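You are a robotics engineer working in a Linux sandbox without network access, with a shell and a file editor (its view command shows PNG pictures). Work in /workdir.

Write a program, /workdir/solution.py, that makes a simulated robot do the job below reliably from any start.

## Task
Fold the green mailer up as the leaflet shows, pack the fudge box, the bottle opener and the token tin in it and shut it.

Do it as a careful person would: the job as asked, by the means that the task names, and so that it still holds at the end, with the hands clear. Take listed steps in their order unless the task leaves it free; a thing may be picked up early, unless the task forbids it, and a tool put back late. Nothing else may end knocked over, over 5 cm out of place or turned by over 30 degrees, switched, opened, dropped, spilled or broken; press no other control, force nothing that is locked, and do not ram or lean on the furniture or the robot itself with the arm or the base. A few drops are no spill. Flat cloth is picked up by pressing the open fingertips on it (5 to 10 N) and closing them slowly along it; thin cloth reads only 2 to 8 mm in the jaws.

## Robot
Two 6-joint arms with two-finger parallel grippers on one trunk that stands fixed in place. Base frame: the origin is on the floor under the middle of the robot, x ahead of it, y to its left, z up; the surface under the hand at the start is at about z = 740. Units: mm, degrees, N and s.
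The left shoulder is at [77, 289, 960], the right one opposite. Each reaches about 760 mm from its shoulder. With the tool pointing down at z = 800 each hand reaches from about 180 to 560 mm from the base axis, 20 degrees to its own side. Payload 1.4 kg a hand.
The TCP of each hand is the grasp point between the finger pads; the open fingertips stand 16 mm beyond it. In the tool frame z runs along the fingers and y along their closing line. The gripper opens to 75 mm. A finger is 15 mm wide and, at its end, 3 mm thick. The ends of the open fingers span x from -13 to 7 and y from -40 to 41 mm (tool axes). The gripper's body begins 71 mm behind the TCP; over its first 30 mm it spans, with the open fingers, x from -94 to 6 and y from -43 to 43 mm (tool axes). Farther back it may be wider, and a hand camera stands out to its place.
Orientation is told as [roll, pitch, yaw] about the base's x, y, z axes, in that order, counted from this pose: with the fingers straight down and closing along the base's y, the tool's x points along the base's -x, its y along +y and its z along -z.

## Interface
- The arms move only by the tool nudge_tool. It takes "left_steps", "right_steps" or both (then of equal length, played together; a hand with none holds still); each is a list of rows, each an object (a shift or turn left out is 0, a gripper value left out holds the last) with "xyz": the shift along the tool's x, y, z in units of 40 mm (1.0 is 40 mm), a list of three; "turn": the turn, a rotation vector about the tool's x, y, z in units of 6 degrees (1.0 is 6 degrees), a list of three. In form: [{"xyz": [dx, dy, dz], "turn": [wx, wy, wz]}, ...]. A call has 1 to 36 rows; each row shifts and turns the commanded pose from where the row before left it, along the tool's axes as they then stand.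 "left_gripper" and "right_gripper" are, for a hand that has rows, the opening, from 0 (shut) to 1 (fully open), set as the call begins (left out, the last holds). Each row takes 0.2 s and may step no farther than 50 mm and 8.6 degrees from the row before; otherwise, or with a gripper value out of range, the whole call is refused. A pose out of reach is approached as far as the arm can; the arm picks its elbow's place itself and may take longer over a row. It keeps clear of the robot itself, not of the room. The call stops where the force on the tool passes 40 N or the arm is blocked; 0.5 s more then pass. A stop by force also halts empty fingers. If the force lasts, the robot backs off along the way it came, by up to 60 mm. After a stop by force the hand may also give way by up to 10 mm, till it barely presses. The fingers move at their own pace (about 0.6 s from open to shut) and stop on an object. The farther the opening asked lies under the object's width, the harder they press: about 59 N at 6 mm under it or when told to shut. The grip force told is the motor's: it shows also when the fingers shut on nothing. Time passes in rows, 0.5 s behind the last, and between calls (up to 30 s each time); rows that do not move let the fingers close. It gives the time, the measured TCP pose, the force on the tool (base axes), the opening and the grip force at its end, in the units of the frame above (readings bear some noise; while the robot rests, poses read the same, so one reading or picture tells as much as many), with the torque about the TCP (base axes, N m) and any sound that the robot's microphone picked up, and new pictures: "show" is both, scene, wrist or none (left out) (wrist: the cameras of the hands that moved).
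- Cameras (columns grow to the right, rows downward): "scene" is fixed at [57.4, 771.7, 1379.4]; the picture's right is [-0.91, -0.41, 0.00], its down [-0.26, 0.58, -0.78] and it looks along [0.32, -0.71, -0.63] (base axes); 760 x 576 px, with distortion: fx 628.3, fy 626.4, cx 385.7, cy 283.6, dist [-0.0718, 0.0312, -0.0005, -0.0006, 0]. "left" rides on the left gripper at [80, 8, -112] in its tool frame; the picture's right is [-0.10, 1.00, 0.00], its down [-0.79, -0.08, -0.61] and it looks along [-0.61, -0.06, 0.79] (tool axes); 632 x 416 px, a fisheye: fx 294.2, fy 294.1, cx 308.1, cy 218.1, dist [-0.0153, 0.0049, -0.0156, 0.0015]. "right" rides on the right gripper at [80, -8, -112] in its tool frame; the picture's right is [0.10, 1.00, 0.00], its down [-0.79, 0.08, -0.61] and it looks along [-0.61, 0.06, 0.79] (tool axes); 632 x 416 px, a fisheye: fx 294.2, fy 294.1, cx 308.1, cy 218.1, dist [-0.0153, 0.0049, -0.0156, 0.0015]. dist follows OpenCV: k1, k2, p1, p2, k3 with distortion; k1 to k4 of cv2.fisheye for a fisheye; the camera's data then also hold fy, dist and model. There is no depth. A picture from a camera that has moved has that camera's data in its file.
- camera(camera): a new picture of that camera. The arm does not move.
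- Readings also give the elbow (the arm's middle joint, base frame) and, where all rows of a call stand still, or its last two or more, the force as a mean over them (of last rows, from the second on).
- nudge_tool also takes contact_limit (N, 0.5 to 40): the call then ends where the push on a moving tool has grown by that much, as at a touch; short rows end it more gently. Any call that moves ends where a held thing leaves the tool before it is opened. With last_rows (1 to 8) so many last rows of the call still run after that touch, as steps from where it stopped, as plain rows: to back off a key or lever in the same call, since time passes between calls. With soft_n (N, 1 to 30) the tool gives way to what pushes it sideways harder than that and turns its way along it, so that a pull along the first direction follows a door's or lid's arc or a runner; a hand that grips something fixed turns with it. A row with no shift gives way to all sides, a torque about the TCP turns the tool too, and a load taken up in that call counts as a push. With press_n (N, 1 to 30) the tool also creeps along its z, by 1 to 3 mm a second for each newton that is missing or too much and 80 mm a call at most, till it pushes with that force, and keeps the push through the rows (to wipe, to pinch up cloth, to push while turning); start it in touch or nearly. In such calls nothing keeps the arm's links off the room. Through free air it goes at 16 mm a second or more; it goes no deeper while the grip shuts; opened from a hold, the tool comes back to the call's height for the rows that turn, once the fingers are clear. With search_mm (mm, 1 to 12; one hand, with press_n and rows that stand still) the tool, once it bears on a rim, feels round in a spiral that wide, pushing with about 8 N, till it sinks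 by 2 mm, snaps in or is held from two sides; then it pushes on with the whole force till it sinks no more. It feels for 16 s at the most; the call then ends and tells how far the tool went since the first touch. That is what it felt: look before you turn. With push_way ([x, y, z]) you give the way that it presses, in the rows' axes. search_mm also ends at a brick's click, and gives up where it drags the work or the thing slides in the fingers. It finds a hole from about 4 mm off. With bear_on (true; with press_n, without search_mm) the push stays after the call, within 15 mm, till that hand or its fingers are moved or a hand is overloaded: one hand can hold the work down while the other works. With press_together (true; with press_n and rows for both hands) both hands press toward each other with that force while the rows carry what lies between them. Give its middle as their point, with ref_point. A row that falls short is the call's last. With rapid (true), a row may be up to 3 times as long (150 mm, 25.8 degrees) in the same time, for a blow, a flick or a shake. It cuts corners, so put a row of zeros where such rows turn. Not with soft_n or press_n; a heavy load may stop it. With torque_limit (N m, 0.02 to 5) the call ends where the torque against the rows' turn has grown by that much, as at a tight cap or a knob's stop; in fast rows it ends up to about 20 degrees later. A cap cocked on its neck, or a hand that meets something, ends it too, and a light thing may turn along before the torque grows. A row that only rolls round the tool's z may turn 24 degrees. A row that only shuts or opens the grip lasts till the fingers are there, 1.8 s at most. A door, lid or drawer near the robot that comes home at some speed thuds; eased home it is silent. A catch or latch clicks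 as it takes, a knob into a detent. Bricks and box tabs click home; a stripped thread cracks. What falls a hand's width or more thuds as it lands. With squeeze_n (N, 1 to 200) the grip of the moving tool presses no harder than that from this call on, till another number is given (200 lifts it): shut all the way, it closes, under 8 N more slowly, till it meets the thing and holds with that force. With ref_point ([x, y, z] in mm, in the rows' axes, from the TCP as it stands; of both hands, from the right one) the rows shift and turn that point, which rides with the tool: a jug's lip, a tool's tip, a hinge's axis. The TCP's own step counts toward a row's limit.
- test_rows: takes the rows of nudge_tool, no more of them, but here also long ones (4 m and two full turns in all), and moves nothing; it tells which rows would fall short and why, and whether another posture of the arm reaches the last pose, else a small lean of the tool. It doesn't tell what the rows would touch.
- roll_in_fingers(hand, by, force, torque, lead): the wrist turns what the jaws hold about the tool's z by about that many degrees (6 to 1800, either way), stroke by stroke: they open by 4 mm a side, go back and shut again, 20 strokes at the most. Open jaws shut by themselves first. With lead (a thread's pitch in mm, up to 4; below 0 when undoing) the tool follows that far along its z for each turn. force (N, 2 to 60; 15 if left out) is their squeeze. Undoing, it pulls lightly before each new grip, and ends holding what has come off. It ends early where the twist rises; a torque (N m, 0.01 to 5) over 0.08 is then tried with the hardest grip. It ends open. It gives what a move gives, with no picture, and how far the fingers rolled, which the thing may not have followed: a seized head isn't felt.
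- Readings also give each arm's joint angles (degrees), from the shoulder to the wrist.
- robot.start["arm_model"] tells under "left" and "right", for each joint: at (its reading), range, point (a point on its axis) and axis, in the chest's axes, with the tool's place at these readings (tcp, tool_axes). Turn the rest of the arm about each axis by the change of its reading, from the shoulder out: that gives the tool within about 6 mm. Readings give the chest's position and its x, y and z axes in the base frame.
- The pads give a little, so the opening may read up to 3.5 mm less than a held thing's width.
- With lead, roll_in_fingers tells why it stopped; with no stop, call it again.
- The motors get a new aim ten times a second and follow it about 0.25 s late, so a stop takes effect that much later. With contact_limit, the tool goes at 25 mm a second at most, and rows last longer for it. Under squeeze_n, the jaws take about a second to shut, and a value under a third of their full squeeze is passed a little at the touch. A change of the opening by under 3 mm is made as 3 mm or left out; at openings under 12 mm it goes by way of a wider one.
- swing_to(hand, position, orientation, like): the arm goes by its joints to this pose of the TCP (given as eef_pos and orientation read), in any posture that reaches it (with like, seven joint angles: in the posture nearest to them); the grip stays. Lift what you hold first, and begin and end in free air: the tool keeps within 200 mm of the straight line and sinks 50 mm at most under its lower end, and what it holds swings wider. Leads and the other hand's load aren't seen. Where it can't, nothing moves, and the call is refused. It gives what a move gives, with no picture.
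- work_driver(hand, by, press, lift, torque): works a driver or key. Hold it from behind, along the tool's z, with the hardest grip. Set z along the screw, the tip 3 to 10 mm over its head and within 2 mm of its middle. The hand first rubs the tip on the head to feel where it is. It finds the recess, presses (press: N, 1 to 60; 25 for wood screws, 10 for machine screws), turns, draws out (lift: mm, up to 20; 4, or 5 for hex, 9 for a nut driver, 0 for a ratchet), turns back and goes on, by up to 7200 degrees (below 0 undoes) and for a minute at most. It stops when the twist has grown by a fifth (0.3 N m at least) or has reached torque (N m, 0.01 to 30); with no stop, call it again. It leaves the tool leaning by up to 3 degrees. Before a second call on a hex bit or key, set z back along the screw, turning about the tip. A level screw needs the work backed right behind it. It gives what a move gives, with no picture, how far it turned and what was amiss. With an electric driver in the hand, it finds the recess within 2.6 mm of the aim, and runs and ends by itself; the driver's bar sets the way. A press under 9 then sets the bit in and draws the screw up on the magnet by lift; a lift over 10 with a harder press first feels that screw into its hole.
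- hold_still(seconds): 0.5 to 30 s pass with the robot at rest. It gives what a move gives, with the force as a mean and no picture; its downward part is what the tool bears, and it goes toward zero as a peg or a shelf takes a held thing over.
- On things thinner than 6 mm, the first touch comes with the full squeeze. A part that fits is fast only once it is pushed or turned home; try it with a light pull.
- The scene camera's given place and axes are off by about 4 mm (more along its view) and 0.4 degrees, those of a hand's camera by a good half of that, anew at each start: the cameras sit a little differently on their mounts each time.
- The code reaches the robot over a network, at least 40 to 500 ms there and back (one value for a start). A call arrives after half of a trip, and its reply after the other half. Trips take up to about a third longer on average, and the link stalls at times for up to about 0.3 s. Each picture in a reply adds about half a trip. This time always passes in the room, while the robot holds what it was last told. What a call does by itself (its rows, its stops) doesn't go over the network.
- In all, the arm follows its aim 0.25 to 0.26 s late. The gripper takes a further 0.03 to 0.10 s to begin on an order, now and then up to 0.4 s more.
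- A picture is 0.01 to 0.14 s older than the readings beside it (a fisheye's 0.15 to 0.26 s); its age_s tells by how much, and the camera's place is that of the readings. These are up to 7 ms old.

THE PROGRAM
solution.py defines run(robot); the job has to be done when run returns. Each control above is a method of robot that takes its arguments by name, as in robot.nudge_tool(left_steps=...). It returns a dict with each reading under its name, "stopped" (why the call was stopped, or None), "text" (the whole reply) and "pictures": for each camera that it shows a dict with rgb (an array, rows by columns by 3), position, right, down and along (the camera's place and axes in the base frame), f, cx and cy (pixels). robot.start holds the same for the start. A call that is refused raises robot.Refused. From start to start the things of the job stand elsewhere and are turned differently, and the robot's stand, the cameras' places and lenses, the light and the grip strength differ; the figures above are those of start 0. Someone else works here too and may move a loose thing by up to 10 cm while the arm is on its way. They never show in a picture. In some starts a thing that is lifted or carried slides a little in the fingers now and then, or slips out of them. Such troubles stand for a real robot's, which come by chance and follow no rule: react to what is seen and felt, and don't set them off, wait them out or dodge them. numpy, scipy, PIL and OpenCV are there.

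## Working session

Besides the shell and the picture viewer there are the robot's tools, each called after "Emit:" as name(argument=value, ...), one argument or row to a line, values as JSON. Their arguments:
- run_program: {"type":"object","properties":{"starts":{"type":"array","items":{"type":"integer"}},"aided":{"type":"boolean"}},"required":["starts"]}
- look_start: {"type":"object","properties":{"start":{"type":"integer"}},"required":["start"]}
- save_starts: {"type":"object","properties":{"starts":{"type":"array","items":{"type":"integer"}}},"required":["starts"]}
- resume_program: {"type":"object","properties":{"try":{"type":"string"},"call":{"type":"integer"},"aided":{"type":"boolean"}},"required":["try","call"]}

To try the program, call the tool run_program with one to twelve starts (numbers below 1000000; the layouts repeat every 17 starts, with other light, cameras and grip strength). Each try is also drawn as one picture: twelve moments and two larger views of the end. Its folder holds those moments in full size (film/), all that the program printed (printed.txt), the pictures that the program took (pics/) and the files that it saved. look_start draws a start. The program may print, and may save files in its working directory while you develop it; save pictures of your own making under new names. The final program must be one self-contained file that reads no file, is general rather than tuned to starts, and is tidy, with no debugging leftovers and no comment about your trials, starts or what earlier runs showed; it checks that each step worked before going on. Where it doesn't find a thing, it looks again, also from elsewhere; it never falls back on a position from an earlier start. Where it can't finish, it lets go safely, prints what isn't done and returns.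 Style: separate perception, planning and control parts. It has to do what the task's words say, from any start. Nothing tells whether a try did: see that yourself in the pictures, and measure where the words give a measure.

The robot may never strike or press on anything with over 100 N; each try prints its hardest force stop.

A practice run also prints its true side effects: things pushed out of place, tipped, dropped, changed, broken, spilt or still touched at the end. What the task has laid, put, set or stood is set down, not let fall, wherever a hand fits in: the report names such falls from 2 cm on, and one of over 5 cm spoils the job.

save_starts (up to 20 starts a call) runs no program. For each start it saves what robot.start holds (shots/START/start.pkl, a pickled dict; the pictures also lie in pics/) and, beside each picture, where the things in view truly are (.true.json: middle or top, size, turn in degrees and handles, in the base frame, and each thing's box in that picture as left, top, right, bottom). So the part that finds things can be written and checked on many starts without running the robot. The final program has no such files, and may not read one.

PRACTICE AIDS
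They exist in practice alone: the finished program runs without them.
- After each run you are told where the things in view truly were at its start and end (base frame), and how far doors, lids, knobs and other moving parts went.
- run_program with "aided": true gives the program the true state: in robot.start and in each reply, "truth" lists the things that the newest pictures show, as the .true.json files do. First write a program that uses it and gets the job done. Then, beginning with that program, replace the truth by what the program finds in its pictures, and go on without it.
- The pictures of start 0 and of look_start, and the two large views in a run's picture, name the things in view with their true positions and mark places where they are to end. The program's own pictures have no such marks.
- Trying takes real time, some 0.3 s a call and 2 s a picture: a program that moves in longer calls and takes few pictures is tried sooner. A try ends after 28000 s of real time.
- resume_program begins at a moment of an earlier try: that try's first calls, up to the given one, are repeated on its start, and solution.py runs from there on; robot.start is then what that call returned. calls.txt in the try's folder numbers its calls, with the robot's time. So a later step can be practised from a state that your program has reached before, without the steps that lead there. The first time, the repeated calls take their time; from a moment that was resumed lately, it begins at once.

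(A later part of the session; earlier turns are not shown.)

Emit:
run_program(
  starts=[255,245,246,248,249,254,250,251,253,259,271,272],
)

```text
start 255: the program ran to its end; ended at 1118 s after 671 calls; force stops 0; side effects: none; picture: runs/071_start255/film.png
truly, at the start (base frame, mm): green mailer middle [362.0, 49.0, 741.0], turned 65.0 degrees; fudge box middle [244.0, 335.0, 748.0], turned -111.0 degrees; green mailer inside top [359.0, 50.0, 743.0], turned 65.0 degrees; bottle opener middle [499.0, -297.0, 748.0], turned -38.0 degrees; token tin middle [206.0, -227.0, 748.0], turned -25.0 degrees; green mailer left wall top middle [292.0, -100.0, 741.0], turned to 0.0 degrees (shut 90.0, open 0.0); green mailer left inner wall middle [277.0, -131.0, 741.0], turned to 0.0 degrees (shut 90.0, open 0.0); green mailer left outer wall middle [307.0, -69.0, 741.0], turned to -0.0 degrees (shut 90.0, open 0.0); green mailer back wall middle [281.0, 88.0, 741.0], turned to -0.0 degrees (shut 90.0, open 0.0); green mailer right back ear middle [334.0, 196.0, 741.0], turned to 0.0 degrees (shut 90.0, open 0.0); green mailer left front ear middle [391.0, -99.0, 741.0], turned to -0.0 degrees (shut 90.0, open 0.0); green mailer lid middle [200.0, 126.0, 741.0], turned to -0.0 degrees (shut 90.0, open 0.0); green mailer right outer wall middle [418.0, 166.0, 741.0], turned to -0.0 degrees (shut 90.0, open 0.0); green mailer right lid wing middle [247.0, 226.0, 741.0], turned to 0.0 degrees (shut 90.0, open 0.0); green mailer left back ear middle [230.0, -22.0, 741.0], turned to 0.0 degrees (shut 90.0, open 0.0); green mailer right wall top middle [433.0, 198.0, 741.0], turned to 0.0 degrees (shut 90.0, open 0.0)
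truly, at the end (base frame, mm): green mailer left wall top middle [443.0, 101.0, 804.0], turned to 94.5 degrees (shut 90.0, open 0.0); green mailer right wall top middle [435.0, -89.0, 804.0], turned to 93.7 degrees (shut 90.0, open 0.0); green mailer left outer wall middle [443.0, 104.0, 773.0], turned to 89.6 degrees (shut 90.0, open 0.0); green mailer left lid wing middle [443.0, 93.0, 779.0], turned to 89.0 degrees (shut 90.0, open 0.0); green mailer left inner wall middle [443.0, 97.0, 773.0], turned to 84.9 degrees (shut 90.0, open 0.0); green mailer right outer wall middle [435.0, -92.0, 773.0], turned to 89.6 degrees (shut 90.0, open 0.0); green mailer right lid wing middle [437.0, -81.0, 779.0], turned to 89.0 degrees (shut 90.0, open 0.0); green mailer right inner wall middle [436.0, -85.0, 773.0], turned to 85.7 degrees (shut 90.0, open 0.0); green mailer lid middle [440.0, 6.0, 802.0], turned to 91.3 degrees (shut 90.0, open 0.0); green mailer front wall middle [380.0, 8.0, 773.0], turned to 89.3 degrees (shut 90.0, open 0.0); green mailer tuck flap middle [383.0, 8.0, 772.0], turned to 88.3 degrees (shut 90.0, open 0.0); green mailer back wall middle [498.0, 4.0, 773.0], turned to 91.0 degrees (shut 90.0, open 0.0); leaflet middle [751.0, 153.0, 873.0], turned -90.0 degrees
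truly, parts that move: green mailer left wall top turns from 90 (shut) to 0 (open) degrees: 0 at the start, 0 to 99.5 on the way, 94.5 at the end; green mailer left inner wall turns from 90 (shut) to 0 (open) degrees: 0 at the start, 0 to 104.2 on the way, 84.9 at the end; green mailer left outer wall turns from 90 (shut) to 0 (open) degrees: -0 at the start, -0.3 to 90.4 on the way, 89.6 at the end; green mailer back wall turns from 90 (shut) to 0 (open) degrees: -0 at the start, -0.2 to 159.7 on the way, 91 at the end; green mailer right back ear turns from 90 (shut) to 0 (open) degrees: 0 at the start, -73.3 to 146.5 on the way, 89.5 at the end; green mailer left front ear turns from 90 (shut) to 0 (open) degrees: -0 at the start, -46.8 to 143.1 on the way, 89.5 at the end; green mailer lid turns from 90 (shut) to 0 (open) degrees: -0 at the start, -25.5 to 91.5 on the way, 91.3 at the end; green mailer right outer wall turns from 90 (shut) to 0 (open) degrees: -0 at the start, -0 to 90.5 on the way, 89.6 at the end
The mailer is folded, packed and shut.

start 245: the program ran to its end; ended at 990 s after 550 calls; force stops 0; side effects: none; picture: runs/071_start245/film.png
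truly, at the start (base frame, mm): green mailer middle [503.0, -48.0, 741.0], turned 42.0 degrees; fudge box middle [526.0, 233.0, 748.0], turned -97.0 degrees; green mailer inside top [501.0, -45.0, 743.0], turned 42.0 degrees; bottle opener middle [704.0, -279.0, 748.0], turned 90.0 degrees; token tin middle [425.0, -353.0, 748.0], turned -107.0 degrees; green mailer lid middle [383.0, 84.0, 741.0], turned to -0.0 degrees (shut 90.0, open 0.0); green mailer left lid wing middle [300.0, 11.0, 741.0], turned to 0.0 degrees (shut 90.0, open 0.0); green mailer tuck flap middle [325.0, 148.0, 741.0], turned to -0.0 degrees (shut 90.0, open 0.0); green mailer back wall middle [442.0, 19.0, 741.0], turned to -0.0 degrees (shut 90.0, open 0.0); green mailer left back ear middle [354.0, -64.0, 741.0], turned to 0.0 degrees (shut 90.0, open 0.0); green mailer right lid wing middle [464.0, 159.0, 741.0], turned to 0.0 degrees (shut 90.0, open 0.0); green mailer right back ear middle [533.0, 99.0, 741.0], turned to 0.0 degrees (shut 90.0, open 0.0); green mailer left outer wall middle [407.0, -136.0, 741.0], turned to -0.0 degrees (shut 90.0, open 0.0); green mailer left wall top middle [381.0, -159.0, 741.0], turned to 0.0 degrees (shut 90.0, open 0.0); green mailer left inner wall middle [356.0, -182.0, 741.0], turned to 0.0 degrees (shut 90.0, open 0.0); green mailer right outer wall middle [599.0, 39.0, 741.0], turned to -0.0 degrees (shut 90.0, open 0.0)
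truly, at the end (base frame, mm): green mailer left wall top middle [430.0, 105.0, 804.0], turned to 93.8 degrees (shut 90.0, open 0.0); green mailer right wall top middle [423.0, -86.0, 804.0], turned to 93.5 degrees (shut 90.0, open 0.0); green mailer left outer wall middle [431.0, 108.0, 773.0], turned to 89.6 degrees (shut 90.0, open 0.0); green mailer left lid wing middle [431.0, 97.0, 779.0], turned to 89.0 degrees (shut 90.0, open 0.0); green mailer left inner wall middle [430.0, 101.0, 773.0], turned to 85.6 degrees (shut 90.0, open 0.0); green mailer right outer wall middle [423.0, -89.0, 773.0], turned to 89.6 degrees (shut 90.0, open 0.0); green mailer right lid wing middle [424.0, -78.0, 779.0], turned to 89.0 degrees (shut 90.0, open 0.0); green mailer right inner wall middle [423.0, -82.0, 773.0], turned to 85.8 degrees (shut 90.0, open 0.0); green mailer lid middle [427.0, 10.0, 802.0], turned to 91.5 degrees (shut 90.0, open 0.0); green mailer front wall middle [367.0, 12.0, 773.0], turned to 89.4 degrees (shut 90.0, open 0.0); green mailer tuck flap middle [370.0, 12.0, 772.0], turned to 88.1 degrees (shut 90.0, open 0.0); green mailer back wall middle [485.0, 7.0, 773.0], turned to 90.8 degrees (shut 90.0, open 0.0)
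truly, parts that move: green mailer lid turns from 90 (shut) to 0 (open) degrees: -0 at the start, -26.1 to 91.5 on the way, 91.5 at the end; green mailer left lid wing turns from 90 (shut) to 0 (open) degrees: 0 at the start, -14 to 93.3 on the way, 89 at the end; green mailer tuck flap turns from 90 (shut) to 0 (open) degrees: -0 at the start, -1 to 114.3 on the way, 88.1 at the end; green mailer back wall turns from 90 (shut) to 0 (open) degrees: -0 at the start, -0.1 to 160.4 on the way, 90.8 at the end; green mailer left back ear turns from 90 (shut) to 0 (open) degrees: 0 at the start, -75.7 to 143.1 on the way, 89.5 at the end; green mailer right lid wing turns from 90 (shut) to 0 (open) degrees: 0 at the start, -23.6 to 95.9 on the way, 89 at the end; green mailer right back ear turns from 90 (shut) to 0 (open) degrees: 0 at the start, -75.7 to 144.4 on the way, 89.5 at the end; green mailer left outer wall turns from 90 (shut) to 0 (open) degrees: -0 at the start, -0.4 to 90.4 on the way, 89.6 at the end
The mailer is folded, packed and shut.

start 246: the program ran to its end; ended at 940 s after 564 calls; force stops 0; side effects: none; picture: runs/071_start246/film.png
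truly, at the start (base frame, mm): green mailer middle [345.0, 14.0, 741.0], turned 34.0 degrees; fudge box middle [379.0, 346.0, 748.0], turned -140.0 degrees; green mailer inside top [343.0, 17.0, 743.0], turned 34.0 degrees; bottle opener middle [462.0, -395.0, 748.0], turned -26.0 degrees; token tin middle [408.0, -217.0, 748.0], turned -125.0 degrees; green mailer back wall middle [294.0, 89.0, 741.0], turned to -0.0 degrees (shut 90.0, open 0.0); green mailer left front ear middle [295.0, -128.0, 741.0], turned to -0.0 degrees (shut 90.0, open 0.0); green mailer lid middle [244.0, 162.0, 741.0], turned to -0.0 degrees (shut 90.0, open 0.0); green mailer right back ear middle [395.0, 156.0, 741.0], turned to 0.0 degrees (shut 90.0, open 0.0); green mailer right lid wing middle [335.0, 225.0, 741.0], turned to 0.0 degrees (shut 90.0, open 0.0); green mailer front wall middle [396.0, -61.0, 741.0], turned to 0.0 degrees (shut 90.0, open 0.0); green mailer right outer wall middle [452.0, 87.0, 741.0], turned to -0.0 degrees (shut 90.0, open 0.0); green mailer left back ear middle [195.0, 19.0, 741.0], turned to 0.0 degrees (shut 90.0, open 0.0); green mailer right wall top middle [481.0, 107.0, 741.0], turned to 0.0 degrees (shut 90.0, open 0.0); green mailer left outer wall middle [237.0, -59.0, 741.0], turned to -0.0 degrees (shut 90.0, open 0.0); green mailer tuck flap middle [196.0, 233.0, 741.0], turned to -0.0 degrees (shut 90.0, open 0.0)
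truly, at the end (base frame, mm): green mailer left wall top middle [446.0, 97.0, 804.0], turned to 94.5 degrees (shut 90.0, open 0.0); green mailer right wall top middle [430.0, -93.0, 804.0], turned to 93.8 degrees (shut 90.0, open 0.0); green mailer left outer wall middle [446.0, 100.0, 773.0], turned to 89.6 degrees (shut 90.0, open 0.0); green mailer left lid wing middle [446.0, 89.0, 779.0], turned to 89.0 degrees (shut 90.0, open 0.0); green mailer left inner wall middle [446.0, 93.0, 773.0], turned to 84.8 degrees (shut 90.0, open 0.0); green mailer right outer wall middle [430.0, -96.0, 773.0], turned to 89.6 degrees (shut 90.0, open 0.0); green mailer right lid wing middle [431.0, -85.0, 779.0], turned to 89.0 degrees (shut 90.0, open 0.0); green mailer right inner wall middle [430.0, -89.0, 773.0], turned to 85.5 degrees (shut 90.0, open 0.0); green mailer lid middle [439.0, 2.0, 802.0], turned to 91.4 degrees (shut 90.0, open 0.0); green mailer front wall middle [379.0, 7.0, 773.0], turned to 89.4 degrees (shut 90.0, open 0.0); green mailer tuck flap middle [382.0, 7.0, 772.0], turned to 88.2 degrees (shut 90.0, open 0.0); green mailer back wall middle [496.0, -3.0, 773.0], turned to 90.9 degrees (shut 90.0, open 0.0); leaflet middle [735.0, 2.0, 873.0], turned -91.0 degrees
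truly, parts that move: green mailer back wall turns from 90 (shut) to 0 (open) degrees: -0 at the start, -0.2 to 160.9 on the way, 90.9 at the end; green mailer left front ear turns from 90 (shut) to 0 (open) degrees: -0 at the start, -50.2 to 144 on the way, 89.5 at the end; green mailer lid turns from 90 (shut) to 0 (open) degrees: -0 at the start, -24.2 to 91.5 on the way, 91.4 at the end; green mailer right back ear turns from 90 (shut) to 0 (open) degrees: 0 at the start, -77.3 to 145.6 on the way, 89.5 at the end; green mailer right lid wing turns from 90 (shut) to 0 (open) degrees: 0 at the start, -24 to 96.6 on the way, 89 at the end; green mailer front wall turns from 90 (shut) to 0 (open) degrees: 0 at the start, 0 to 155.6 on the way, 89.4 at the end; green mailer right outer wall turns from 90 (shut) to 0 (open) degrees: -0 at the start, -0 to 90.6 on the way, 89.6 at the end; green mailer left back ear turns from 90 (shut) to 0 (open) degrees: 0 at the start, -77.3 to 146.3 on the way, 89.5 at the end
The mailer is folded, packed and shut.

start 248: the program ran to its end; ended at 972 s after 589 calls; force stops 0; side effects: none; picture: runs/071_start248/film.png
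truly, at the start (base frame, mm): green mailer middle [324.0, -12.0, 741.0], turned -110.0 degrees; fudge box middle [531.0, 264.0, 748.0], turned 11.0 degrees; green mailer inside top [328.0, -13.0, 743.0], turned -110.0 degrees; bottle opener middle [663.0, -306.0, 748.0], turned -46.0 degrees; token tin middle [442.0, -341.0, 748.0], turned -125.0 degrees; green mailer right inner wall middle [254.0, -198.0, 741.0], turned to 0.0 degrees (shut 90.0, open 0.0); green mailer right wall top middle [266.0, -166.0, 741.0], turned to 0.0 degrees (shut 90.0, open 0.0); green mailer right back ear middle [365.0, -157.0, 741.0], turned to 0.0 degrees (shut 90.0, open 0.0); green mailer right outer wall middle [278.0, -134.0, 741.0], turned to -0.0 degrees (shut 90.0, open 0.0); green mailer right lid wing middle [454.0, -178.0, 741.0], turned to 0.0 degrees (shut 90.0, open 0.0); green mailer left front ear middle [283.0, 133.0, 741.0], turned to -0.0 degrees (shut 90.0, open 0.0); green mailer front wall middle [239.0, 20.0, 741.0], turned to 0.0 degrees (shut 90.0, open 0.0); green mailer right front ear middle [198.0, -94.0, 741.0], turned to -0.0 degrees (shut 90.0, open 0.0); green mailer left outer wall middle [369.0, 110.0, 741.0], turned to -0.0 degrees (shut 90.0, open 0.0); green mailer left wall top middle [381.0, 143.0, 741.0], turned to 0.0 degrees (shut 90.0, open 0.0); green mailer back wall middle [409.0, -43.0, 741.0], turned to -0.0 degrees (shut 90.0, open 0.0)
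truly, at the end (base frame, mm): green mailer left wall top middle [442.0, 102.0, 804.0], turned to 94.7 degrees (shut 90.0, open 0.0); green mailer right wall top middle [435.0, -88.0, 804.0], turned to 93.7 degrees (shut 90.0, open 0.0); green mailer left outer wall middle [443.0, 105.0, 773.0], turned to 89.6 degrees (shut 90.0, open 0.0); green mailer left lid wing middle [443.0, 94.0, 779.0], turned to 89.0 degrees (shut 90.0, open 0.0); green mailer left inner wall middle [442.0, 98.0, 773.0], turned to 84.6 degrees (shut 90.0, open 0.0); green mailer right outer wall middle [434.0, -92.0, 773.0], turned to 89.6 degrees (shut 90.0, open 0.0); green mailer right lid wing middle [436.0, -81.0, 779.0], turned to 89.0 degrees (shut 90.0, open 0.0); green mailer right inner wall middle [435.0, -85.0, 773.0], turned to 85.6 degrees (shut 90.0, open 0.0); green mailer lid middle [439.0, 7.0, 802.0], turned to 91.2 degrees (shut 90.0, open 0.0); green mailer front wall middle [379.0, 9.0, 773.0], turned to 89.2 degrees (shut 90.0, open 0.0); green mailer tuck flap middle [382.0, 9.0, 772.0], turned to 88.4 degrees (shut 90.0, open 0.0); green mailer back wall middle [497.0, 4.0, 773.0], turned to 91.1 degrees (shut 90.0, open 0.0)
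truly, parts that move: green mailer right inner wall turns from 90 (shut) to 0 (open) degrees: 0 at the start, 0 to 111.5 on the way, 85.6 at the end; green mailer right wall top turns from 90 (shut) to 0 (open) degrees: 0 at the start, 0 to 98 on the way, 93.7 at the end; green mailer right back ear turns from 90 (shut) to 0 (open) degrees: 0 at the start, -75.4 to 146.5 on the way, 89.5 at the end; green mailer right outer wall turns from 90 (shut) to 0 (open) degrees: -0 at the start, -0.1 to 90.6 on the way, 89.6 at the end; green mailer right lid wing turns from 90 (shut) to 0 (open) degrees: 0 at the start, -23.5 to 96.9 on the way, 89 at the end; green mailer left front ear turns from 90 (shut) to 0 (open) degrees: -0 at the start, -54.7 to 148 on the way, 89.5 at the end; green mailer front wall turns from 90 (shut) to 0 (open) degrees: 0 at the start, 0 to 156.9 on the way, 89.2 at the end; green mailer right front ear turns from 90 (shut) to 0 (open) degrees: -0 at the start, -54.7 to 146 on the way, 89.5 at the end
The mailer is folded, packed and shut.

start 249: the program ran to its end; ended at 1213 s after 643 calls; force stops 0; side effects: none; picture: runs/071_start249/film.png
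truly, at the start (base frame, mm): green mailer middle [427.0, 99.0, 741.0], turned -111.0 degrees; fudge box middle [590.0, 409.0, 748.0], turned -154.0 degrees; green mailer inside top [431.0, 97.0, 743.0], turned -111.0 degrees; bottle opener middle [382.0, -332.0, 748.0], turned -71.0 degrees; token tin middle [284.0, -234.0, 748.0], turned -24.0 degrees; green mailer right inner wall middle [356.0, -87.0, 741.0], turned to 0.0 degrees (shut 90.0, open 0.0); green mailer left front ear middle [387.0, 244.0, 741.0], turned to -0.0 degrees (shut 90.0, open 0.0); green mailer front wall middle [343.0, 131.0, 741.0], turned to 0.0 degrees (shut 90.0, open 0.0); green mailer right wall top middle [368.0, -55.0, 741.0], turned to 0.0 degrees (shut 90.0, open 0.0); green mailer right outer wall middle [380.0, -23.0, 741.0], turned to -0.0 degrees (shut 90.0, open 0.0); green mailer right front ear middle [300.0, 18.0, 741.0], turned to -0.0 degrees (shut 90.0, open 0.0); green mailer left outer wall middle [473.0, 220.0, 741.0], turned to -0.0 degrees (shut 90.0, open 0.0); green mailer left wall top middle [486.0, 253.0, 741.0], turned to 0.0 degrees (shut 90.0, open 0.0); green mailer right back ear middle [467.0, -46.0, 741.0], turned to 0.0 degrees (shut 90.0, open 0.0); green mailer left inner wall middle [498.0, 285.0, 741.0], turned to 0.0 degrees (shut 90.0, open 0.0); green mailer left back ear middle [553.0, 180.0, 741.0], turned to 0.0 degrees (shut 90.0, open 0.0)
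truly, at the end (base frame, mm): green mailer left wall top middle [442.0, 100.0, 804.0], turned to 94.1 degrees (shut 90.0, open 0.0); green mailer right wall top middle [426.0, -90.0, 804.0], turned to 93.4 degrees (shut 90.0, open 0.0); green mailer left outer wall middle [443.0, 103.0, 773.0], turned to 89.6 degrees (shut 90.0, open 0.0); green mailer left lid wing middle [443.0, 92.0, 779.0], turned to 89.0 degrees (shut 90.0, open 0.0); green mailer right outer wall middle [426.0, -93.0, 773.0], turned to 89.6 degrees (shut 90.0, open 0.0); green mailer left inner wall middle [442.0, 96.0, 773.0], turned to 85.2 degrees (shut 90.0, open 0.0); green mailer right lid wing middle [428.0, -82.0, 779.0], turned to 89.0 degrees (shut 90.0, open 0.0); green mailer right inner wall middle [426.0, -86.0, 773.0], turned to 86.0 degrees (shut 90.0, open 0.0); green mailer lid middle [435.0, 5.0, 802.0], turned to 91.4 degrees (shut 90.0, open 0.0); green mailer front wall middle [375.0, 10.0, 773.0], turned to 89.4 degrees (shut 90.0, open 0.0); green mailer tuck flap middle [378.0, 10.0, 772.0], turned to 88.1 degrees (shut 90.0, open 0.0); green mailer back wall middle [493.0, 0.0, 773.0], turned to 90.9 degrees (shut 90.0, open 0.0)
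truly, parts that move: green mailer right inner wall turns from 90 (shut) to 0 (open) degrees: 0 at the start, 0 to 111.7 on the way, 86 at the end; green mailer left front ear turns from 90 (shut) to 0 (open) degrees: -0 at the start, -76.6 to 151.2 on the way, 89.5 at the end; green mailer front wall turns from 90 (shut) to 0 (open) degrees: 0 at the start, 0 to 162.6 on the way, 89.4 at the end; green mailer right wall top turns from 90 (shut) to 0 (open) degrees: 0 at the start, 0 to 99.2 on the way, 93.4 at the end; green mailer right outer wall turns from 90 (shut) to 0 (open) degrees: -0 at the start, -0 to 90.4 on the way, 89.6 at the end; green mailer right front ear turns from 90 (shut) to 0 (open) degrees: -0 at the start, -76.6 to 148.8 on the way, 89.5 at the end; green mailer left outer wall turns from 90 (shut) to 0 (open) degrees: -0 at the start, -0 to 90.4 on the way, 89.6 at the end; green mailer left wall top turns from 90 (shut) to 0 (open) degrees: 0 at the start, -0.3 to 99.7 on the way, 94.1 at the end
Backing off from the step to pack the bottle opener: the bottle opener is not found
The mailer is folded, packed and shut.

start 254: the program ran to its end; ended at 1252 s after 676 calls; force stops 3, the hardest at 40 N; side effects: none; picture: runs/071_start254/film.png
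truly, at the start (base frame, mm): green mailer middle [448.0, 8.0, 741.0], turned -94.0 degrees; fudge box middle [599.0, 433.0, 748.0], turned 173.0 degrees; green mailer inside top [452.0, 7.0, 743.0], turned -94.0 degrees; bottle opener middle [699.0, -274.0, 748.0], turned -14.0 degrees; token tin middle [587.0, -212.0, 748.0], turned 62.0 degrees; green mailer left front ear middle [367.0, 134.0, 741.0], turned to -0.0 degrees (shut 90.0, open 0.0); green mailer front wall middle [358.0, 13.0, 741.0], turned to -0.0 degrees (shut 90.0, open 0.0); green mailer left outer wall middle [456.0, 137.0, 741.0], turned to -0.0 degrees (shut 90.0, open 0.0); green mailer left wall top middle [459.0, 172.0, 741.0], turned to 0.0 degrees (shut 90.0, open 0.0); green mailer left inner wall middle [461.0, 206.0, 741.0], turned to 0.0 degrees (shut 90.0, open 0.0); green mailer left back ear middle [545.0, 123.0, 741.0], turned to 0.0 degrees (shut 90.0, open 0.0); green mailer right front ear middle [351.0, -108.0, 741.0], turned to -0.0 degrees (shut 90.0, open 0.0); green mailer back wall middle [538.0, 2.0, 741.0], turned to -0.0 degrees (shut 90.0, open 0.0); green mailer right outer wall middle [440.0, -122.0, 741.0], turned to -0.0 degrees (shut 90.0, open 0.0); green mailer right wall top middle [437.0, -157.0, 741.0], turned to 0.0 degrees (shut 90.0, open 0.0); green mailer left lid wing middle [635.0, 106.0, 741.0], turned to 0.0 degrees (shut 90.0, open 0.0)
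truly, at the end (base frame, mm): green mailer left wall top middle [447.0, 95.0, 804.0], turned to 94.4 degrees (shut 90.0, open 0.0); green mailer right wall top middle [432.0, -95.0, 804.0], turned to 94.1 degrees (shut 90.0, open 0.0); green mailer left outer wall middle [447.0, 98.0, 773.0], turned to 89.6 degrees (shut 90.0, open 0.0); green mailer left lid wing middle [447.0, 87.0, 779.0], turned to 89.0 degrees (shut 90.0, open 0.0); green mailer right outer wall middle [431.0, -98.0, 773.0], turned to 89.6 degrees (shut 90.0, open 0.0); green mailer left inner wall middle [446.0, 91.0, 773.0], turned to 85.0 degrees (shut 90.0, open 0.0); green mailer right lid wing middle [433.0, -87.0, 779.0], turned to 89.0 degrees (shut 90.0, open 0.0); green mailer right inner wall middle [432.0, -91.0, 773.0], turned to 85.2 degrees (shut 90.0, open 0.0); green mailer lid middle [440.0, 0.0, 802.0], turned to 91.4 degrees (shut 90.0, open 0.0); green mailer front wall middle [380.0, 5.0, 773.0], turned to 89.5 degrees (shut 90.0, open 0.0); green mailer tuck flap middle [383.0, 5.0, 772.0], turned to 88.1 degrees (shut 90.0, open 0.0); green mailer back wall middle [497.0, -4.0, 773.0], turned to 90.9 degrees (shut 90.0, open 0.0)
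truly, parts that move: green mailer left front ear turns from 90 (shut) to 0 (open) degrees: -0 at the start, -76 to 150.1 on the way, 89.5 at the end; green mailer front wall turns from 90 (shut) to 0 (open) degrees: -0 at the start, -0 to 162.5 on the way, 89.5 at the end; green mailer left outer wall turns from 90 (shut) to 0 (open) degrees: -0 at the start, -1.6 to 90.4 on the way, 89.6 at the end; green mailer left wall top turns from 90 (shut) to 0 (open) degrees: 0 at the start, -0.4 to 99.7 on the way, 94.4 at the end; green mailer left inner wall turns from 90 (shut) to 0 (open) degrees: 0 at the start, -0.2 to 108.3 on the way, 85 at the end; green mailer left back ear turns from 90 (shut) to 0 (open) degrees: 0 at the start, -76.7 to 144.8 on the way, 89.5 at the end; green mailer right front ear turns from 90 (shut) to 0 (open) degrees: -0 at the start, -76 to 148.2 on the way, 89.5 at the end; green mailer back wall turns from 90 (shut) to 0 (open) degrees: -0 at the start, -3.5 to 160.7 on the way, 90.9 at the end
Backing off from the step to loosen the tuck: stopped in row 2 (left hand): the force on the tool passed its limit at 40 N (the readings are from after the stop); the commanded pose is now the measured one
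Backing off from the step to raise the back wall: stopped in row 5 (left hand): the force on the tool passed its limit at 40 N (the readings are from after the stop); the commanded pose is now the measured one
Backing off from the step to fold the right ears: stopped in row 5 (left hand): the force on the tool passed its limit at 40 N (the readings are from after the stop); the commanded pose is now the measured one
Backing off from the step to pack the fudge box: stopped in row 4 (left hand): the held thing left the tool; the commanded pose is now the measured one
Backing off from the step to pack the bottle opener: stopped in row 1 (right hand): the held thing left the tool; the commanded pose is now the measured one
The mailer is folded, packed and shut.

start 250: the program ran to its end; ended at 1160 s after 609 calls; force stops 0; side effects: none; picture: runs/071_start250/film.png
truly, at the start (base frame, mm): green mailer middle [320.0, -74.0, 741.0], turned -67.0 degrees; fudge box middle [413.0, 294.0, 748.0], turned -107.0 degrees; green mailer inside top [323.0, -72.0, 743.0], turned -67.0 degrees; bottle opener middle [252.0, -273.0, 748.0], turned -6.0 degrees; token tin middle [302.0, -360.0, 748.0], turned -76.0 degrees; green mailer left outer wall middle [268.0, 46.0, 741.0], turned to -0.0 degrees (shut 90.0, open 0.0); green mailer right front ear middle [286.0, -220.0, 741.0], turned to -0.0 degrees (shut 90.0, open 0.0); green mailer left wall top middle [254.0, 78.0, 741.0], turned to 0.0 degrees (shut 90.0, open 0.0); green mailer left front ear middle [190.0, 2.0, 741.0], turned to -0.0 degrees (shut 90.0, open 0.0); green mailer left inner wall middle [241.0, 109.0, 741.0], turned to 0.0 degrees (shut 90.0, open 0.0); green mailer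 right wall top middle [385.0, -225.0, 741.0], turned to 0.0 degrees (shut 90.0, open 0.0); green mailer right outer wall middle [371.0, -193.0, 741.0], turned to -0.0 degrees (shut 90.0, open 0.0); green mailer left back ear middle [353.0, 73.0, 741.0], turned to 0.0 degrees (shut 90.0, open 0.0); green mailer right inner wall middle [399.0, -257.0, 741.0], turned to 0.0 degrees (shut 90.0, open 0.0); green mailer front wall middle [237.0, -109.0, 741.0], turned to 0.0 degrees (shut 90.0, open 0.0); green mailer back wall middle [403.0, -38.0, 741.0], turned to -0.0 degrees (shut 90.0, open 0.0)
truly, at the end (base frame, mm): green mailer left wall top middle [441.0, 106.0, 804.0], turned to 94.0 degrees (shut 90.0, open 0.0); green mailer right wall top middle [437.0, -84.0, 804.0], turned to 93.8 degrees (shut 90.0, open 0.0); green mailer left outer wall middle [442.0, 109.0, 773.0], turned to 89.6 degrees (shut 90.0, open 0.0); green mailer left lid wing middle [442.0, 98.0, 779.0], turned to 89.0 degrees (shut 90.0, open 0.0); green mailer left inner wall middle [441.0, 102.0, 773.0], turned to 85.4 degrees (shut 90.0, open 0.0); green mailer right outer wall middle [437.0, -88.0, 773.0], turned to 89.6 degrees (shut 90.0, open 0.0); green mailer right lid wing middle [438.0, -77.0, 779.0], turned to 89.0 degrees (shut 90.0, open 0.0); green mailer right inner wall middle [437.0, -81.0, 773.0], turned to 85.6 degrees (shut 90.0, open 0.0); green mailer lid middle [440.0, 11.0, 802.0], turned to 91.5 degrees (shut 90.0, open 0.0); green mailer front wall middle [380.0, 12.0, 773.0], turned to 89.4 degrees (shut 90.0, open 0.0); green mailer tuck flap middle [383.0, 12.0, 772.0], turned to 88.1 degrees (shut 90.0, open 0.0); green mailer back wall middle [498.0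, 10.0, 773.0], turned to 90.9 degrees (shut 90.0, open 0.0); leaflet middle [719.0, 47.0, 873.0], turned -87.0 degrees
truly, parts that move: green mailer left outer wall turns from 90 (shut) to 0 (open) degrees: -0 at the start, -0 to 90.4 on the way, 89.6 at the end; green mailer right front ear turns from 90 (shut) to 0 (open) degrees: -0 at the start, -51.2 to 148.7 on the way, 89.5 at the end; green mailer left wall top turns from 90 (shut) to 0 (open) degrees: 0 at the start, -0.1 to 99.7 on the way, 94 at the end; green mailer left front ear turns from 90 (shut) to 0 (open) degrees: -0 at the start, -51.2 to 149.3 on the way, 89.5 at the end; green mailer left inner wall turns from 90 (shut) to 0 (open) degrees: 0 at the start, 0 to 106.9 on the way, 85.4 at the end; green mailer right wall top turns from 90 (shut) to 0 (open) degrees: 0 at the start, -0.1 to 98.9 on the way, 93.8 at the end; green mailer right outer wall turns from 90 (shut) to 0 (open) degrees: -0 at the start, -0 to 90.4 on the way, 89.6 at the end; green mailer left back ear turns from 90 (shut) to 0 (open) degrees: 0 at the start, -77 to 146.5 on the way, 89.5 at the end
Backing off from the step to pack the bottle opener: the bottle opener is not found
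The mailer is folded, packed and shut.

start 251: the program ran to its end; ended at 1110 s after 584 calls; force stops 0; side effects: none; picture: runs/071_start251/film.png
truly, at the start (base frame, mm): green mailer middle [353.0, 192.0, 741.0], turned -72.0 degrees; fudge box middle [340.0, 485.0, 748.0], turned 43.0 degrees; green mailer inside top [357.0, 194.0, 743.0], turned -72.0 degrees; bottle opener middle [323.0, -199.0, 748.0], turned 148.0 degrees; token tin middle [607.0, 9.0, 748.0], turned -68.0 degrees; green mailer right front ear middle [306.0, 49.0, 741.0], turned to -0.0 degrees (shut 90.0, open 0.0); green mailer right wall top middle [404.0, 36.0, 741.0], turned to 0.0 degrees (shut 90.0, open 0.0); green mailer right outer wall middle [393.0, 69.0, 741.0], turned to -0.0 degrees (shut 90.0, open 0.0); green mailer right inner wall middle [415.0, 3.0, 741.0], turned to 0.0 degrees (shut 90.0, open 0.0); green mailer left outer wall middle [313.0, 316.0, 741.0], turned to -0.0 degrees (shut 90.0, open 0.0); green mailer front wall middle [267.0, 164.0, 741.0], turned to 0.0 degrees (shut 90.0, open 0.0); green mailer left front ear middle [231.0, 280.0, 741.0], turned to -0.0 degrees (shut 90.0, open 0.0); green mailer left wall top middle [302.0, 349.0, 741.0], turned to 0.0 degrees (shut 90.0, open 0.0); green mailer left back ear middle [400.0, 335.0, 741.0], turned to 0.0 degrees (shut 90.0, open 0.0); green mailer left inner wall middle [291.0, 382.0, 741.0], turned to 0.0 degrees (shut 90.0, open 0.0); green mailer back wall middle [439.0, 220.0, 741.0], turned to -0.0 degrees (shut 90.0, open 0.0)
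truly, at the end (base frame, mm): green mailer left wall top middle [438.0, 98.0, 804.0], turned to 94.0 degrees (shut 90.0, open 0.0); green mailer right wall top middle [428.0, -92.0, 804.0], turned to 93.5 degrees (shut 90.0, open 0.0); green mailer left outer wall middle [438.0, 102.0, 773.0], turned to 89.6 degrees (shut 90.0, open 0.0); green mailer left lid wing middle [438.0, 90.0, 779.0], turned to 89.0 degrees (shut 90.0, open 0.0); green mailer left inner wall middle [438.0, 95.0, 773.0], turned to 85.4 degrees (shut 90.0, open 0.0); green mailer right outer wall middle [427.0, -95.0, 773.0], turned to 89.6 degrees (shut 90.0, open 0.0); green mailer right lid wing middle [429.0, -84.0, 779.0], turned to 89.0 degrees (shut 90.0, open 0.0); green mailer right inner wall middle [428.0, -88.0, 773.0], turned to 85.9 degrees (shut 90.0, open 0.0); green mailer lid middle [433.0, 3.0, 802.0], turned to 91.4 degrees (shut 90.0, open 0.0); green mailer front wall middle [373.0, 6.0, 773.0], turned to 89.5 degrees (shut 90.0, open 0.0); green mailer tuck flap middle [377.0, 6.0, 772.0], turned to 88.2 degrees (shut 90.0, open 0.0); green mailer back wall middle [491.0, 0.0, 773.0], turned to 90.9 degrees (shut 90.0, open 0.0); leaflet middle [773.0, 279.0, 873.0], turned -90.0 degrees
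truly, parts that move: green mailer right front ear turns from 90 (shut) to 0 (open) degrees: -0 at the start, -73.6 to 148.6 on the way, 89.5 at the end; green mailer right wall top turns from 90 (shut) to 0 (open) degrees: 0 at the start, 0 to 99.3 on the way, 93.5 at the end; green mailer right outer wall turns from 90 (shut) to 0 (open) degrees: -0 at the start, -0.1 to 90.4 on the way, 89.6 at the end; green mailer right inner wall turns from 90 (shut) to 0 (open) degrees: 0 at the start, 0 to 111.6 on the way, 85.9 at the end; green mailer left outer wall turns from 90 (shut) to 0 (open) degrees: -0 at the start, -0 to 90.4 on the way, 89.6 at the end; green mailer front wall turns from 90 (shut) to 0 (open) degrees: 0 at the start, 0 to 162.1 on the way, 89.5 at the end; green mailer left front ear turns from 90 (shut) to 0 (open) degrees: -0 at the start, -73.6 to 151 on the way, 89.5 at the end; green mailer left wall top turns from 90 (shut) to 0 (open) degrees: 0 at the start, -0.1 to 99.7 on the way, 94 at the end
The mailer is folded, packed and shut.

start 253: the program ran to its end; ended at 1132 s after 598 calls; force stops 0; side effects: none; picture: runs/071_start253/film.png
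truly, at the start (base frame, mm): green mailer middle [299.0, 82.0, 741.0], turned -84.0 degrees; fudge box middle [444.0, 465.0, 748.0], turned -110.0 degrees; green mailer inside top [303.0, 83.0, 743.0], turned -84.0 degrees; bottle opener middle [511.0, -310.0, 748.0], turned -37.0 degrees; token tin middle [380.0, -174.0, 748.0], turned -165.0 degrees; green mailer left outer wall middle [285.0, 211.0, 741.0], turned to -0.0 degrees (shut 90.0, open 0.0); green mailer left wall top middle [281.0, 246.0, 741.0], turned to 0.0 degrees (shut 90.0, open 0.0); green mailer left back ear middle [374.0, 212.0, 741.0], turned to 0.0 degrees (shut 90.0, open 0.0); green mailer left inner wall middle [277.0, 280.0, 741.0], turned to 0.0 degrees (shut 90.0, open 0.0); green mailer right inner wall middle [320.0, -116.0, 741.0], turned to 0.0 degrees (shut 90.0, open 0.0); green mailer right wall top middle [317.0, -82.0, 741.0], turned to 0.0 degrees (shut 90.0, open 0.0); green mailer left front ear middle [197.0, 193.0, 741.0], turned to -0.0 degrees (shut 90.0, open 0.0); green mailer right outer wall middle [313.0, -47.0, 741.0], turned to -0.0 degrees (shut 90.0, open 0.0); green mailer left lid wing middle [466.0, 212.0, 741.0], turned to 0.0 degrees (shut 90.0, open 0.0); green mailer back wall middle [389.0, 92.0, 741.0], turned to -0.0 degrees (shut 90.0, open 0.0); green mailer right front ear middle [223.0, -48.0, 741.0], turned to -0.0 degrees (shut 90.0, open 0.0)
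truly, at the end (base frame, mm): green mailer left wall top middle [445.0, 92.0, 804.0], turned to 94.1 degrees (shut 90.0, open 0.0); green mailer right wall top middle [442.0, -98.0, 804.0], turned to 94.3 degrees (shut 90.0, open 0.0); green mailer left outer wall middle [445.0, 96.0, 773.0], turned to 89.6 degrees (shut 90.0, open 0.0); green mailer left lid wing middle [446.0, 85.0, 779.0], turned to 89.0 degrees (shut 90.0, open 0.0); green mailer right outer wall middle [442.0, -101.0, 773.0], turned to 89.6 degrees (shut 90.0, open 0.0); green mailer left inner wall middle [445.0, 89.0, 773.0], turned to 85.2 degrees (shut 90.0, open 0.0); green mailer right lid wing middle [443.0, -90.0, 779.0], turned to 89.0 degrees (shut 90.0, open 0.0); green mailer right inner wall middle [442.0, -94.0, 773.0], turned to 85.0 degrees (shut 90.0, open 0.0); green mailer lid middle [444.0, -3.0, 802.0], turned to 91.5 degrees (shut 90.0, open 0.0); green mailer front wall middle [384.0, -2.0, 773.0], turned to 89.4 degrees (shut 90.0, open 0.0); green mailer tuck flap middle [387.0, -2.0, 772.0], turned to 88.1 degrees (shut 90.0, open 0.0); green mailer back wall middle [502.0, -4.0, 773.0], turned to 90.8 degrees (shut 90.0, open 0.0); leaflet middle [724.0, 74.0, 873.0], turned -83.0 degrees
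truly, parts that move: green mailer left outer wall turns from 90 (shut) to 0 (open) degrees: -0 at the start, -0 to 90.4 on the way, 89.6 at the end; green mailer left wall top turns from 90 (shut) to 0 (open) degrees: 0 at the start, 0 to 99.8 on the way, 94.1 at the end; green mailer left back ear turns from 90 (shut) to 0 (open) degrees: 0 at the start, -77.7 to 146.4 on the way, 89.5 at the end; green mailer left inner wall turns from 90 (shut) to 0 (open) degrees: 0 at the start, 0 to 108.1 on the way, 85.2 at the end; green mailer right inner wall turns from 90 (shut) to 0 (open) degrees: 0 at the start, 0 to 109.2 on the way, 85 at the end; green mailer right wall top turns from 90 (shut) to 0 (open) degrees: 0 at the start, -0.3 to 98.4 on the way, 94.3 at the end; green mailer left front ear turns from 90 (shut) to 0 (open) degrees: -0 at the start, -71.8 to 147.3 on the way, 89.5 at the end; green mailer right outer wall turns from 90 (shut) to 0 (open) degrees: -0 at the start, -0 to 90.4 on the way, 89.6 at the end
The mailer is folded, packed and shut.

start 259: the program ran to its end; ended at 1038 s after 584 calls; force stops 1, the hardest at 40 N; side effects: none; picture: runs/071_start259/film.png
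truly, at the start (base frame, mm): green mailer middle [391.0, -108.0, 741.0], turned 26.0 degrees; fudge box middle [374.0, 326.0, 748.0], turned -40.0 degrees; green mailer inside top [389.0, -104.0, 743.0], turned 26.0 degrees; bottle opener middle [487.0, -338.0, 748.0], turned -63.0 degrees; token tin middle [236.0, -382.0, 748.0], turned 33.0 degrees; green mailer lid middle [312.0, 54.0, 741.0], turned to -0.0 degrees (shut 90.0, open 0.0); green mailer left lid wing middle [213.0, 6.0, 741.0], turned to 0.0 degrees (shut 90.0, open 0.0); green mailer tuck flap middle [275.0, 130.0, 741.0], turned to -0.0 degrees (shut 90.0, open 0.0); green mailer back wall middle [351.0, -26.0, 741.0], turned to -0.0 degrees (shut 90.0, open 0.0); green mailer left back ear middle [243.0, -80.0, 741.0], turned to 0.0 degrees (shut 90.0, open 0.0); green mailer right lid wing middle [411.0, 103.0, 741.0], turned to 0.0 degrees (shut 90.0, open 0.0); green mailer left front ear middle [321.0, -241.0, 741.0], turned to -0.0 degrees (shut 90.0, open 0.0); green mailer right back ear middle [461.0, 26.0, 741.0], turned to 0.0 degrees (shut 90.0, open 0.0); green mailer left outer wall middle [274.0, -164.0, 741.0], turned to -0.0 degrees (shut 90.0, open 0.0); green mailer left wall top middle [243.0, -180.0, 741.0], turned to 0.0 degrees (shut 90.0, open 0.0); green mailer left inner wall middle [212.0, -195.0, 741.0], turned to 0.0 degrees (shut 90.0, open 0.0)
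truly, at the end (base frame, mm): green mailer left wall top middle [446.0, 101.0, 804.0], turned to 94.7 degrees (shut 90.0, open 0.0); green mailer right wall top middle [438.0, -89.0, 804.0], turned to 93.6 degrees (shut 90.0, open 0.0); green mailer left outer wall middle [446.0, 104.0, 773.0], turned to 89.6 degrees (shut 90.0, open 0.0); green mailer left lid wing middle [447.0, 93.0, 779.0], turned to 89.0 degrees (shut 90.0, open 0.0); green mailer left inner wall middle [446.0, 97.0, 773.0], turned to 84.7 degrees (shut 90.0, open 0.0); green mailer right outer wall middle [438.0, -93.0, 773.0], turned to 89.6 degrees (shut 90.0, open 0.0); green mailer right lid wing middle [439.0, -82.0, 779.0], turned to 89.0 degrees (shut 90.0, open 0.0); green mailer right inner wall middle [438.0, -86.0, 773.0], turned to 85.8 degrees (shut 90.0, open 0.0); green mailer lid middle [442.0, 6.0, 802.0], turned to 91.5 degrees (shut 90.0, open 0.0); green mailer front wall middle [383.0, 8.0, 773.0], turned to 89.5 degrees (shut 90.0, open 0.0); green mailer tuck flap middle [386.0, 8.0, 772.0], turned to 88.1 degrees (shut 90.0, open 0.0); green mailer back wall middle [500.0, 3.0, 773.0], turned to 90.8 degrees (shut 90.0, open 0.0); leaflet middle [730.0, -17.0, 873.0], turned -95.0 degrees
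truly, parts that move: green mailer lid turns from 90 (shut) to 0 (open) degrees: -0 at the start, -24.6 to 91.5 on the way, 91.5 at the end; green mailer left lid wing turns from 90 (shut) to 0 (open) degrees: 0 at the start, -14.6 to 91.4 on the way, 89 at the end; green mailer tuck flap turns from 90 (shut) to 0 (open) degrees: -0 at the start, -0 to 115.4 on the way, 88.1 at the end; green mailer back wall turns from 90 (shut) to 0 (open) degrees: -0 at the start, -0.1 to 160.6 on the way, 90.8 at the end; green mailer left back ear turns from 90 (shut) to 0 (open) degrees: 0 at the start, -76.4 to 145.2 on the way, 89.5 at the end; green mailer right lid wing turns from 90 (shut) to 0 (open) degrees: 0 at the start, -24.1 to 98.3 on the way, 89 at the end; green mailer left front ear turns from 90 (shut) to 0 (open) degrees: -0 at the start, -54.5 to 151.6 on the way, 89.5 at the end; green mailer right back ear turns from 90 (shut) to 0 (open) degrees: 0 at the start, -76.4 to 147.6 on the way, 89.5 at the end
Backing off from the step to loosen the tuck: stopped in row 5 (left hand): the force on the tool passed its limit at 40 N (the readings are from after the stop); the commanded pose is now the measured one
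The mailer is folded, packed and shut.

start 271: the program ran to its end; ended at 1082 s after 626 calls; force stops 0; side effects: none; picture: runs/071_start271/film.png
truly, at the start (base frame, mm): green mailer middle [448.0, 8.0, 741.0], turned -94.0 degrees; fudge box middle [599.0, 433.0, 748.0], turned 173.0 degrees; green mailer inside top [452.0, 7.0, 743.0], turned -94.0 degrees; bottle opener middle [699.0, -274.0, 748.0], turned -14.0 degrees; token tin middle [587.0, -212.0, 748.0], turned 62.0 degrees; green mailer left front ear middle [367.0, 134.0, 741.0], turned to -0.0 degrees (shut 90.0, open 0.0); green mailer left wall top middle [459.0, 172.0, 741.0], turned to 0.0 degrees (shut 90.0, open 0.0); green mailer left inner wall middle [461.0, 206.0, 741.0], turned to 0.0 degrees (shut 90.0, open 0.0); green mailer left outer wall middle [456.0, 137.0, 741.0], turned to -0.0 degrees (shut 90.0, open 0.0); green mailer front wall middle [358.0, 13.0, 741.0], turned to -0.0 degrees (shut 90.0, open 0.0); green mailer left back ear middle [545.0, 123.0, 741.0], turned to 0.0 degrees (shut 90.0, open 0.0); green mailer back wall middle [538.0, 2.0, 741.0], turned to -0.0 degrees (shut 90.0, open 0.0); green mailer right front ear middle [351.0, -108.0, 741.0], turned to -0.0 degrees (shut 90.0, open 0.0); green mailer left lid wing middle [635.0, 106.0, 741.0], turned to 0.0 degrees (shut 90.0, open 0.0); green mailer right outer wall middle [440.0, -122.0, 741.0], turned to -0.0 degrees (shut 90.0, open 0.0); green mailer lid middle [627.0, -4.0, 741.0], turned to -0.0 degrees (shut 90.0, open 0.0)
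truly, at the end (base frame, mm): green mailer left wall top middle [444.0, 97.0, 804.0], turned to 94.7 degrees (shut 90.0, open 0.0); green mailer right wall top middle [428.0, -92.0, 804.0], turned to 93.9 degrees (shut 90.0, open 0.0); green mailer left outer wall middle [445.0, 101.0, 773.0], turned to 89.6 degrees (shut 90.0, open 0.0); green mailer left lid wing middle [445.0, 90.0, 779.0], turned to 89.0 degrees (shut 90.0, open 0.0); green mailer left inner wall middle [444.0, 94.0, 773.0], turned to 84.6 degrees (shut 90.0, open 0.0); green mailer right outer wall middle [428.0, -96.0, 773.0], turned to 89.6 degrees (shut 90.0, open 0.0); green mailer right lid wing middle [430.0, -85.0, 779.0], turned to 89.0 degrees (shut 90.0, open 0.0); green mailer right inner wall middle [428.0, -89.0, 773.0], turned to 85.4 degrees (shut 90.0, open 0.0); green mailer lid middle [437.0, 2.0, 802.0], turned to 91.5 degrees (shut 90.0, open 0.0); green mailer front wall middle [377.0, 8.0, 773.0], turned to 89.5 degrees (shut 90.0, open 0.0); green mailer tuck flap middle [380.0, 7.0, 772.0], turned to 88.1 degrees (shut 90.0, open 0.0); green mailer back wall middle [495.0, -2.0, 773.0], turned to 90.8 degrees (shut 90.0, open 0.0)
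truly, parts that move: green mailer left front ear turns from 90 (shut) to 0 (open) degrees: -0 at the start, -65.7 to 148.7 on the way, 89.5 at the end; green mailer left wall top turns from 90 (shut) to 0 (open) degrees: 0 at the start, -0.2 to 99.7 on the way, 94.7 at the end; green mailer left inner wall turns from 90 (shut) to 0 (open) degrees: 0 at the start, -0.1 to 104.8 on the way, 84.6 at the end; green mailer left outer wall turns from 90 (shut) to 0 (open) degrees: -0 at the start, -1.3 to 90.4 on the way, 89.6 at the end; green mailer front wall turns from 90 (shut) to 0 (open) degrees: -0 at the start, -0.1 to 160.4 on the way, 89.5 at the end; green mailer left back ear turns from 90 (shut) to 0 (open) degrees: 0 at the start, -73.6 to 144.1 on the way, 89.5 at the end; green mailer back wall turns from 90 (shut) to 0 (open) degrees: -0 at the start, -0.1 to 159.8 on the way, 90.8 at the end; green mailer right front ear turns from 90 (shut) to 0 (open) degrees: -0 at the start, -65.7 to 144.7 on the way, 89.5 at the end
Backing off from the step to turn the blank: stopped in row 6 (left hand): the arm was blocked (hand on something outside); the commanded pose is now the measured one
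The mailer is folded, packed and shut.

start 272: the program ran to its end; ended at 1252 s after 604 calls; force stops 0; side effects: none; picture: runs/071_start272/film.png
truly, at the start (base frame, mm): green mailer middle [362.0, 49.0, 741.0], turned 65.0 degrees; fudge box middle [244.0, 335.0, 748.0], turned -111.0 degrees; green mailer inside top [359.0, 50.0, 743.0], turned 65.0 degrees; bottle opener middle [499.0, -297.0, 748.0], turned -38.0 degrees; token tin middle [206.0, -227.0, 748.0], turned -25.0 degrees; green mailer left inner wall middle [277.0, -131.0, 741.0], turned to 0.0 degrees (shut 90.0, open 0.0); green mailer left front ear middle [391.0, -99.0, 741.0], turned to -0.0 degrees (shut 90.0, open 0.0); green mailer left wall top middle [292.0, -100.0, 741.0], turned to 0.0 degrees (shut 90.0, open 0.0); green mailer left outer wall middle [307.0, -69.0, 741.0], turned to -0.0 degrees (shut 90.0, open 0.0); green mailer back wall middle [281.0, 88.0, 741.0], turned to -0.0 degrees (shut 90.0, open 0.0); green mailer right back ear middle [334.0, 196.0, 741.0], turned to 0.0 degrees (shut 90.0, open 0.0); green mailer lid middle [200.0, 126.0, 741.0], turned to -0.0 degrees (shut 90.0, open 0.0); green mailer right outer wall middle [418.0, 166.0, 741.0], turned to -0.0 degrees (shut 90.0, open 0.0); green mailer right lid wing middle [247.0, 226.0, 741.0], turned to 0.0 degrees (shut 90.0, open 0.0); green mailer left back ear middle [230.0, -22.0, 741.0], turned to 0.0 degrees (shut 90.0, open 0.0); green mailer right wall top middle [433.0, 198.0, 741.0], turned to 0.0 degrees (shut 90.0, open 0.0)
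truly, at the end (base frame, mm): green mailer left wall top middle [446.0, 102.0, 804.0], turned to 93.8 degrees (shut 90.0, open 0.0); green mailer right wall top middle [433.0, -88.0, 804.0], turned to 94.0 degrees (shut 90.0, open 0.0); green mailer left outer wall middle [446.0, 105.0, 773.0], turned to 89.6 degrees (shut 90.0, open 0.0); green mailer left lid wing middle [446.0, 94.0, 779.0], turned to 89.0 degrees (shut 90.0, open 0.0); green mailer left inner wall middle [445.0, 98.0, 773.0], turned to 85.6 degrees (shut 90.0, open 0.0); green mailer right outer wall middle [432.0, -91.0, 773.0], turned to 89.6 degrees (shut 90.0, open 0.0); green mailer right lid wing middle [434.0, -80.0, 779.0], turned to 89.0 degrees (shut 90.0, open 0.0); green mailer right inner wall middle [433.0, -84.0, 773.0], turned to 85.3 degrees (shut 90.0, open 0.0); green mailer lid middle [439.0, 7.0, 802.0], turned to 91.3 degrees (shut 90.0, open 0.0); green mailer front wall middle [380.0, 11.0, 773.0], turned to 89.3 degrees (shut 90.0, open 0.0); green mailer tuck flap middle [383.0, 11.0, 772.0], turned to 88.3 degrees (shut 90.0, open 0.0); green mailer back wall middle [497.0, 3.0, 773.0], turned to 91.0 degrees (shut 90.0, open 0.0); leaflet middle [751.0, 153.0, 873.0], turned -90.0 degrees
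truly, parts that move: green mailer left inner wall turns from 90 (shut) to 0 (open) degrees: 0 at the start, 0 to 110.7 on the way, 85.6 at the end; green mailer left front ear turns from 90 (shut) to 0 (open) degrees: -0 at the start, -70.9 to 148.4 on the way, 89.5 at the end; green mailer left wall top turns from 90 (shut) to 0 (open) degrees: 0 at the start, 0 to 99.7 on the way, 93.8 at the end; green mailer left outer wall turns from 90 (shut) to 0 (open) degrees: -0 at the start, -0 to 90.4 on the way, 89.6 at the end; green mailer back wall turns from 90 (shut) to 0 (open) degrees: -0 at the start, -0.2 to 160.2 on the way, 91 at the end; green mailer right back ear turns from 90 (shut) to 0 (open) degrees: 0 at the start, -75 to 149.9 on the way, 89.5 at the end; green mailer lid turns from 90 (shut) to 0 (open) degrees: -0 at the start, -25.5 to 91.5 on the way, 91.3 at the end; green mailer right outer wall turns from 90 (shut) to 0 (open) degrees: -0 at the start, -0.1 to 90.4 on the way, 89.6 at the end
The mailer is folded, packed and shut.
```

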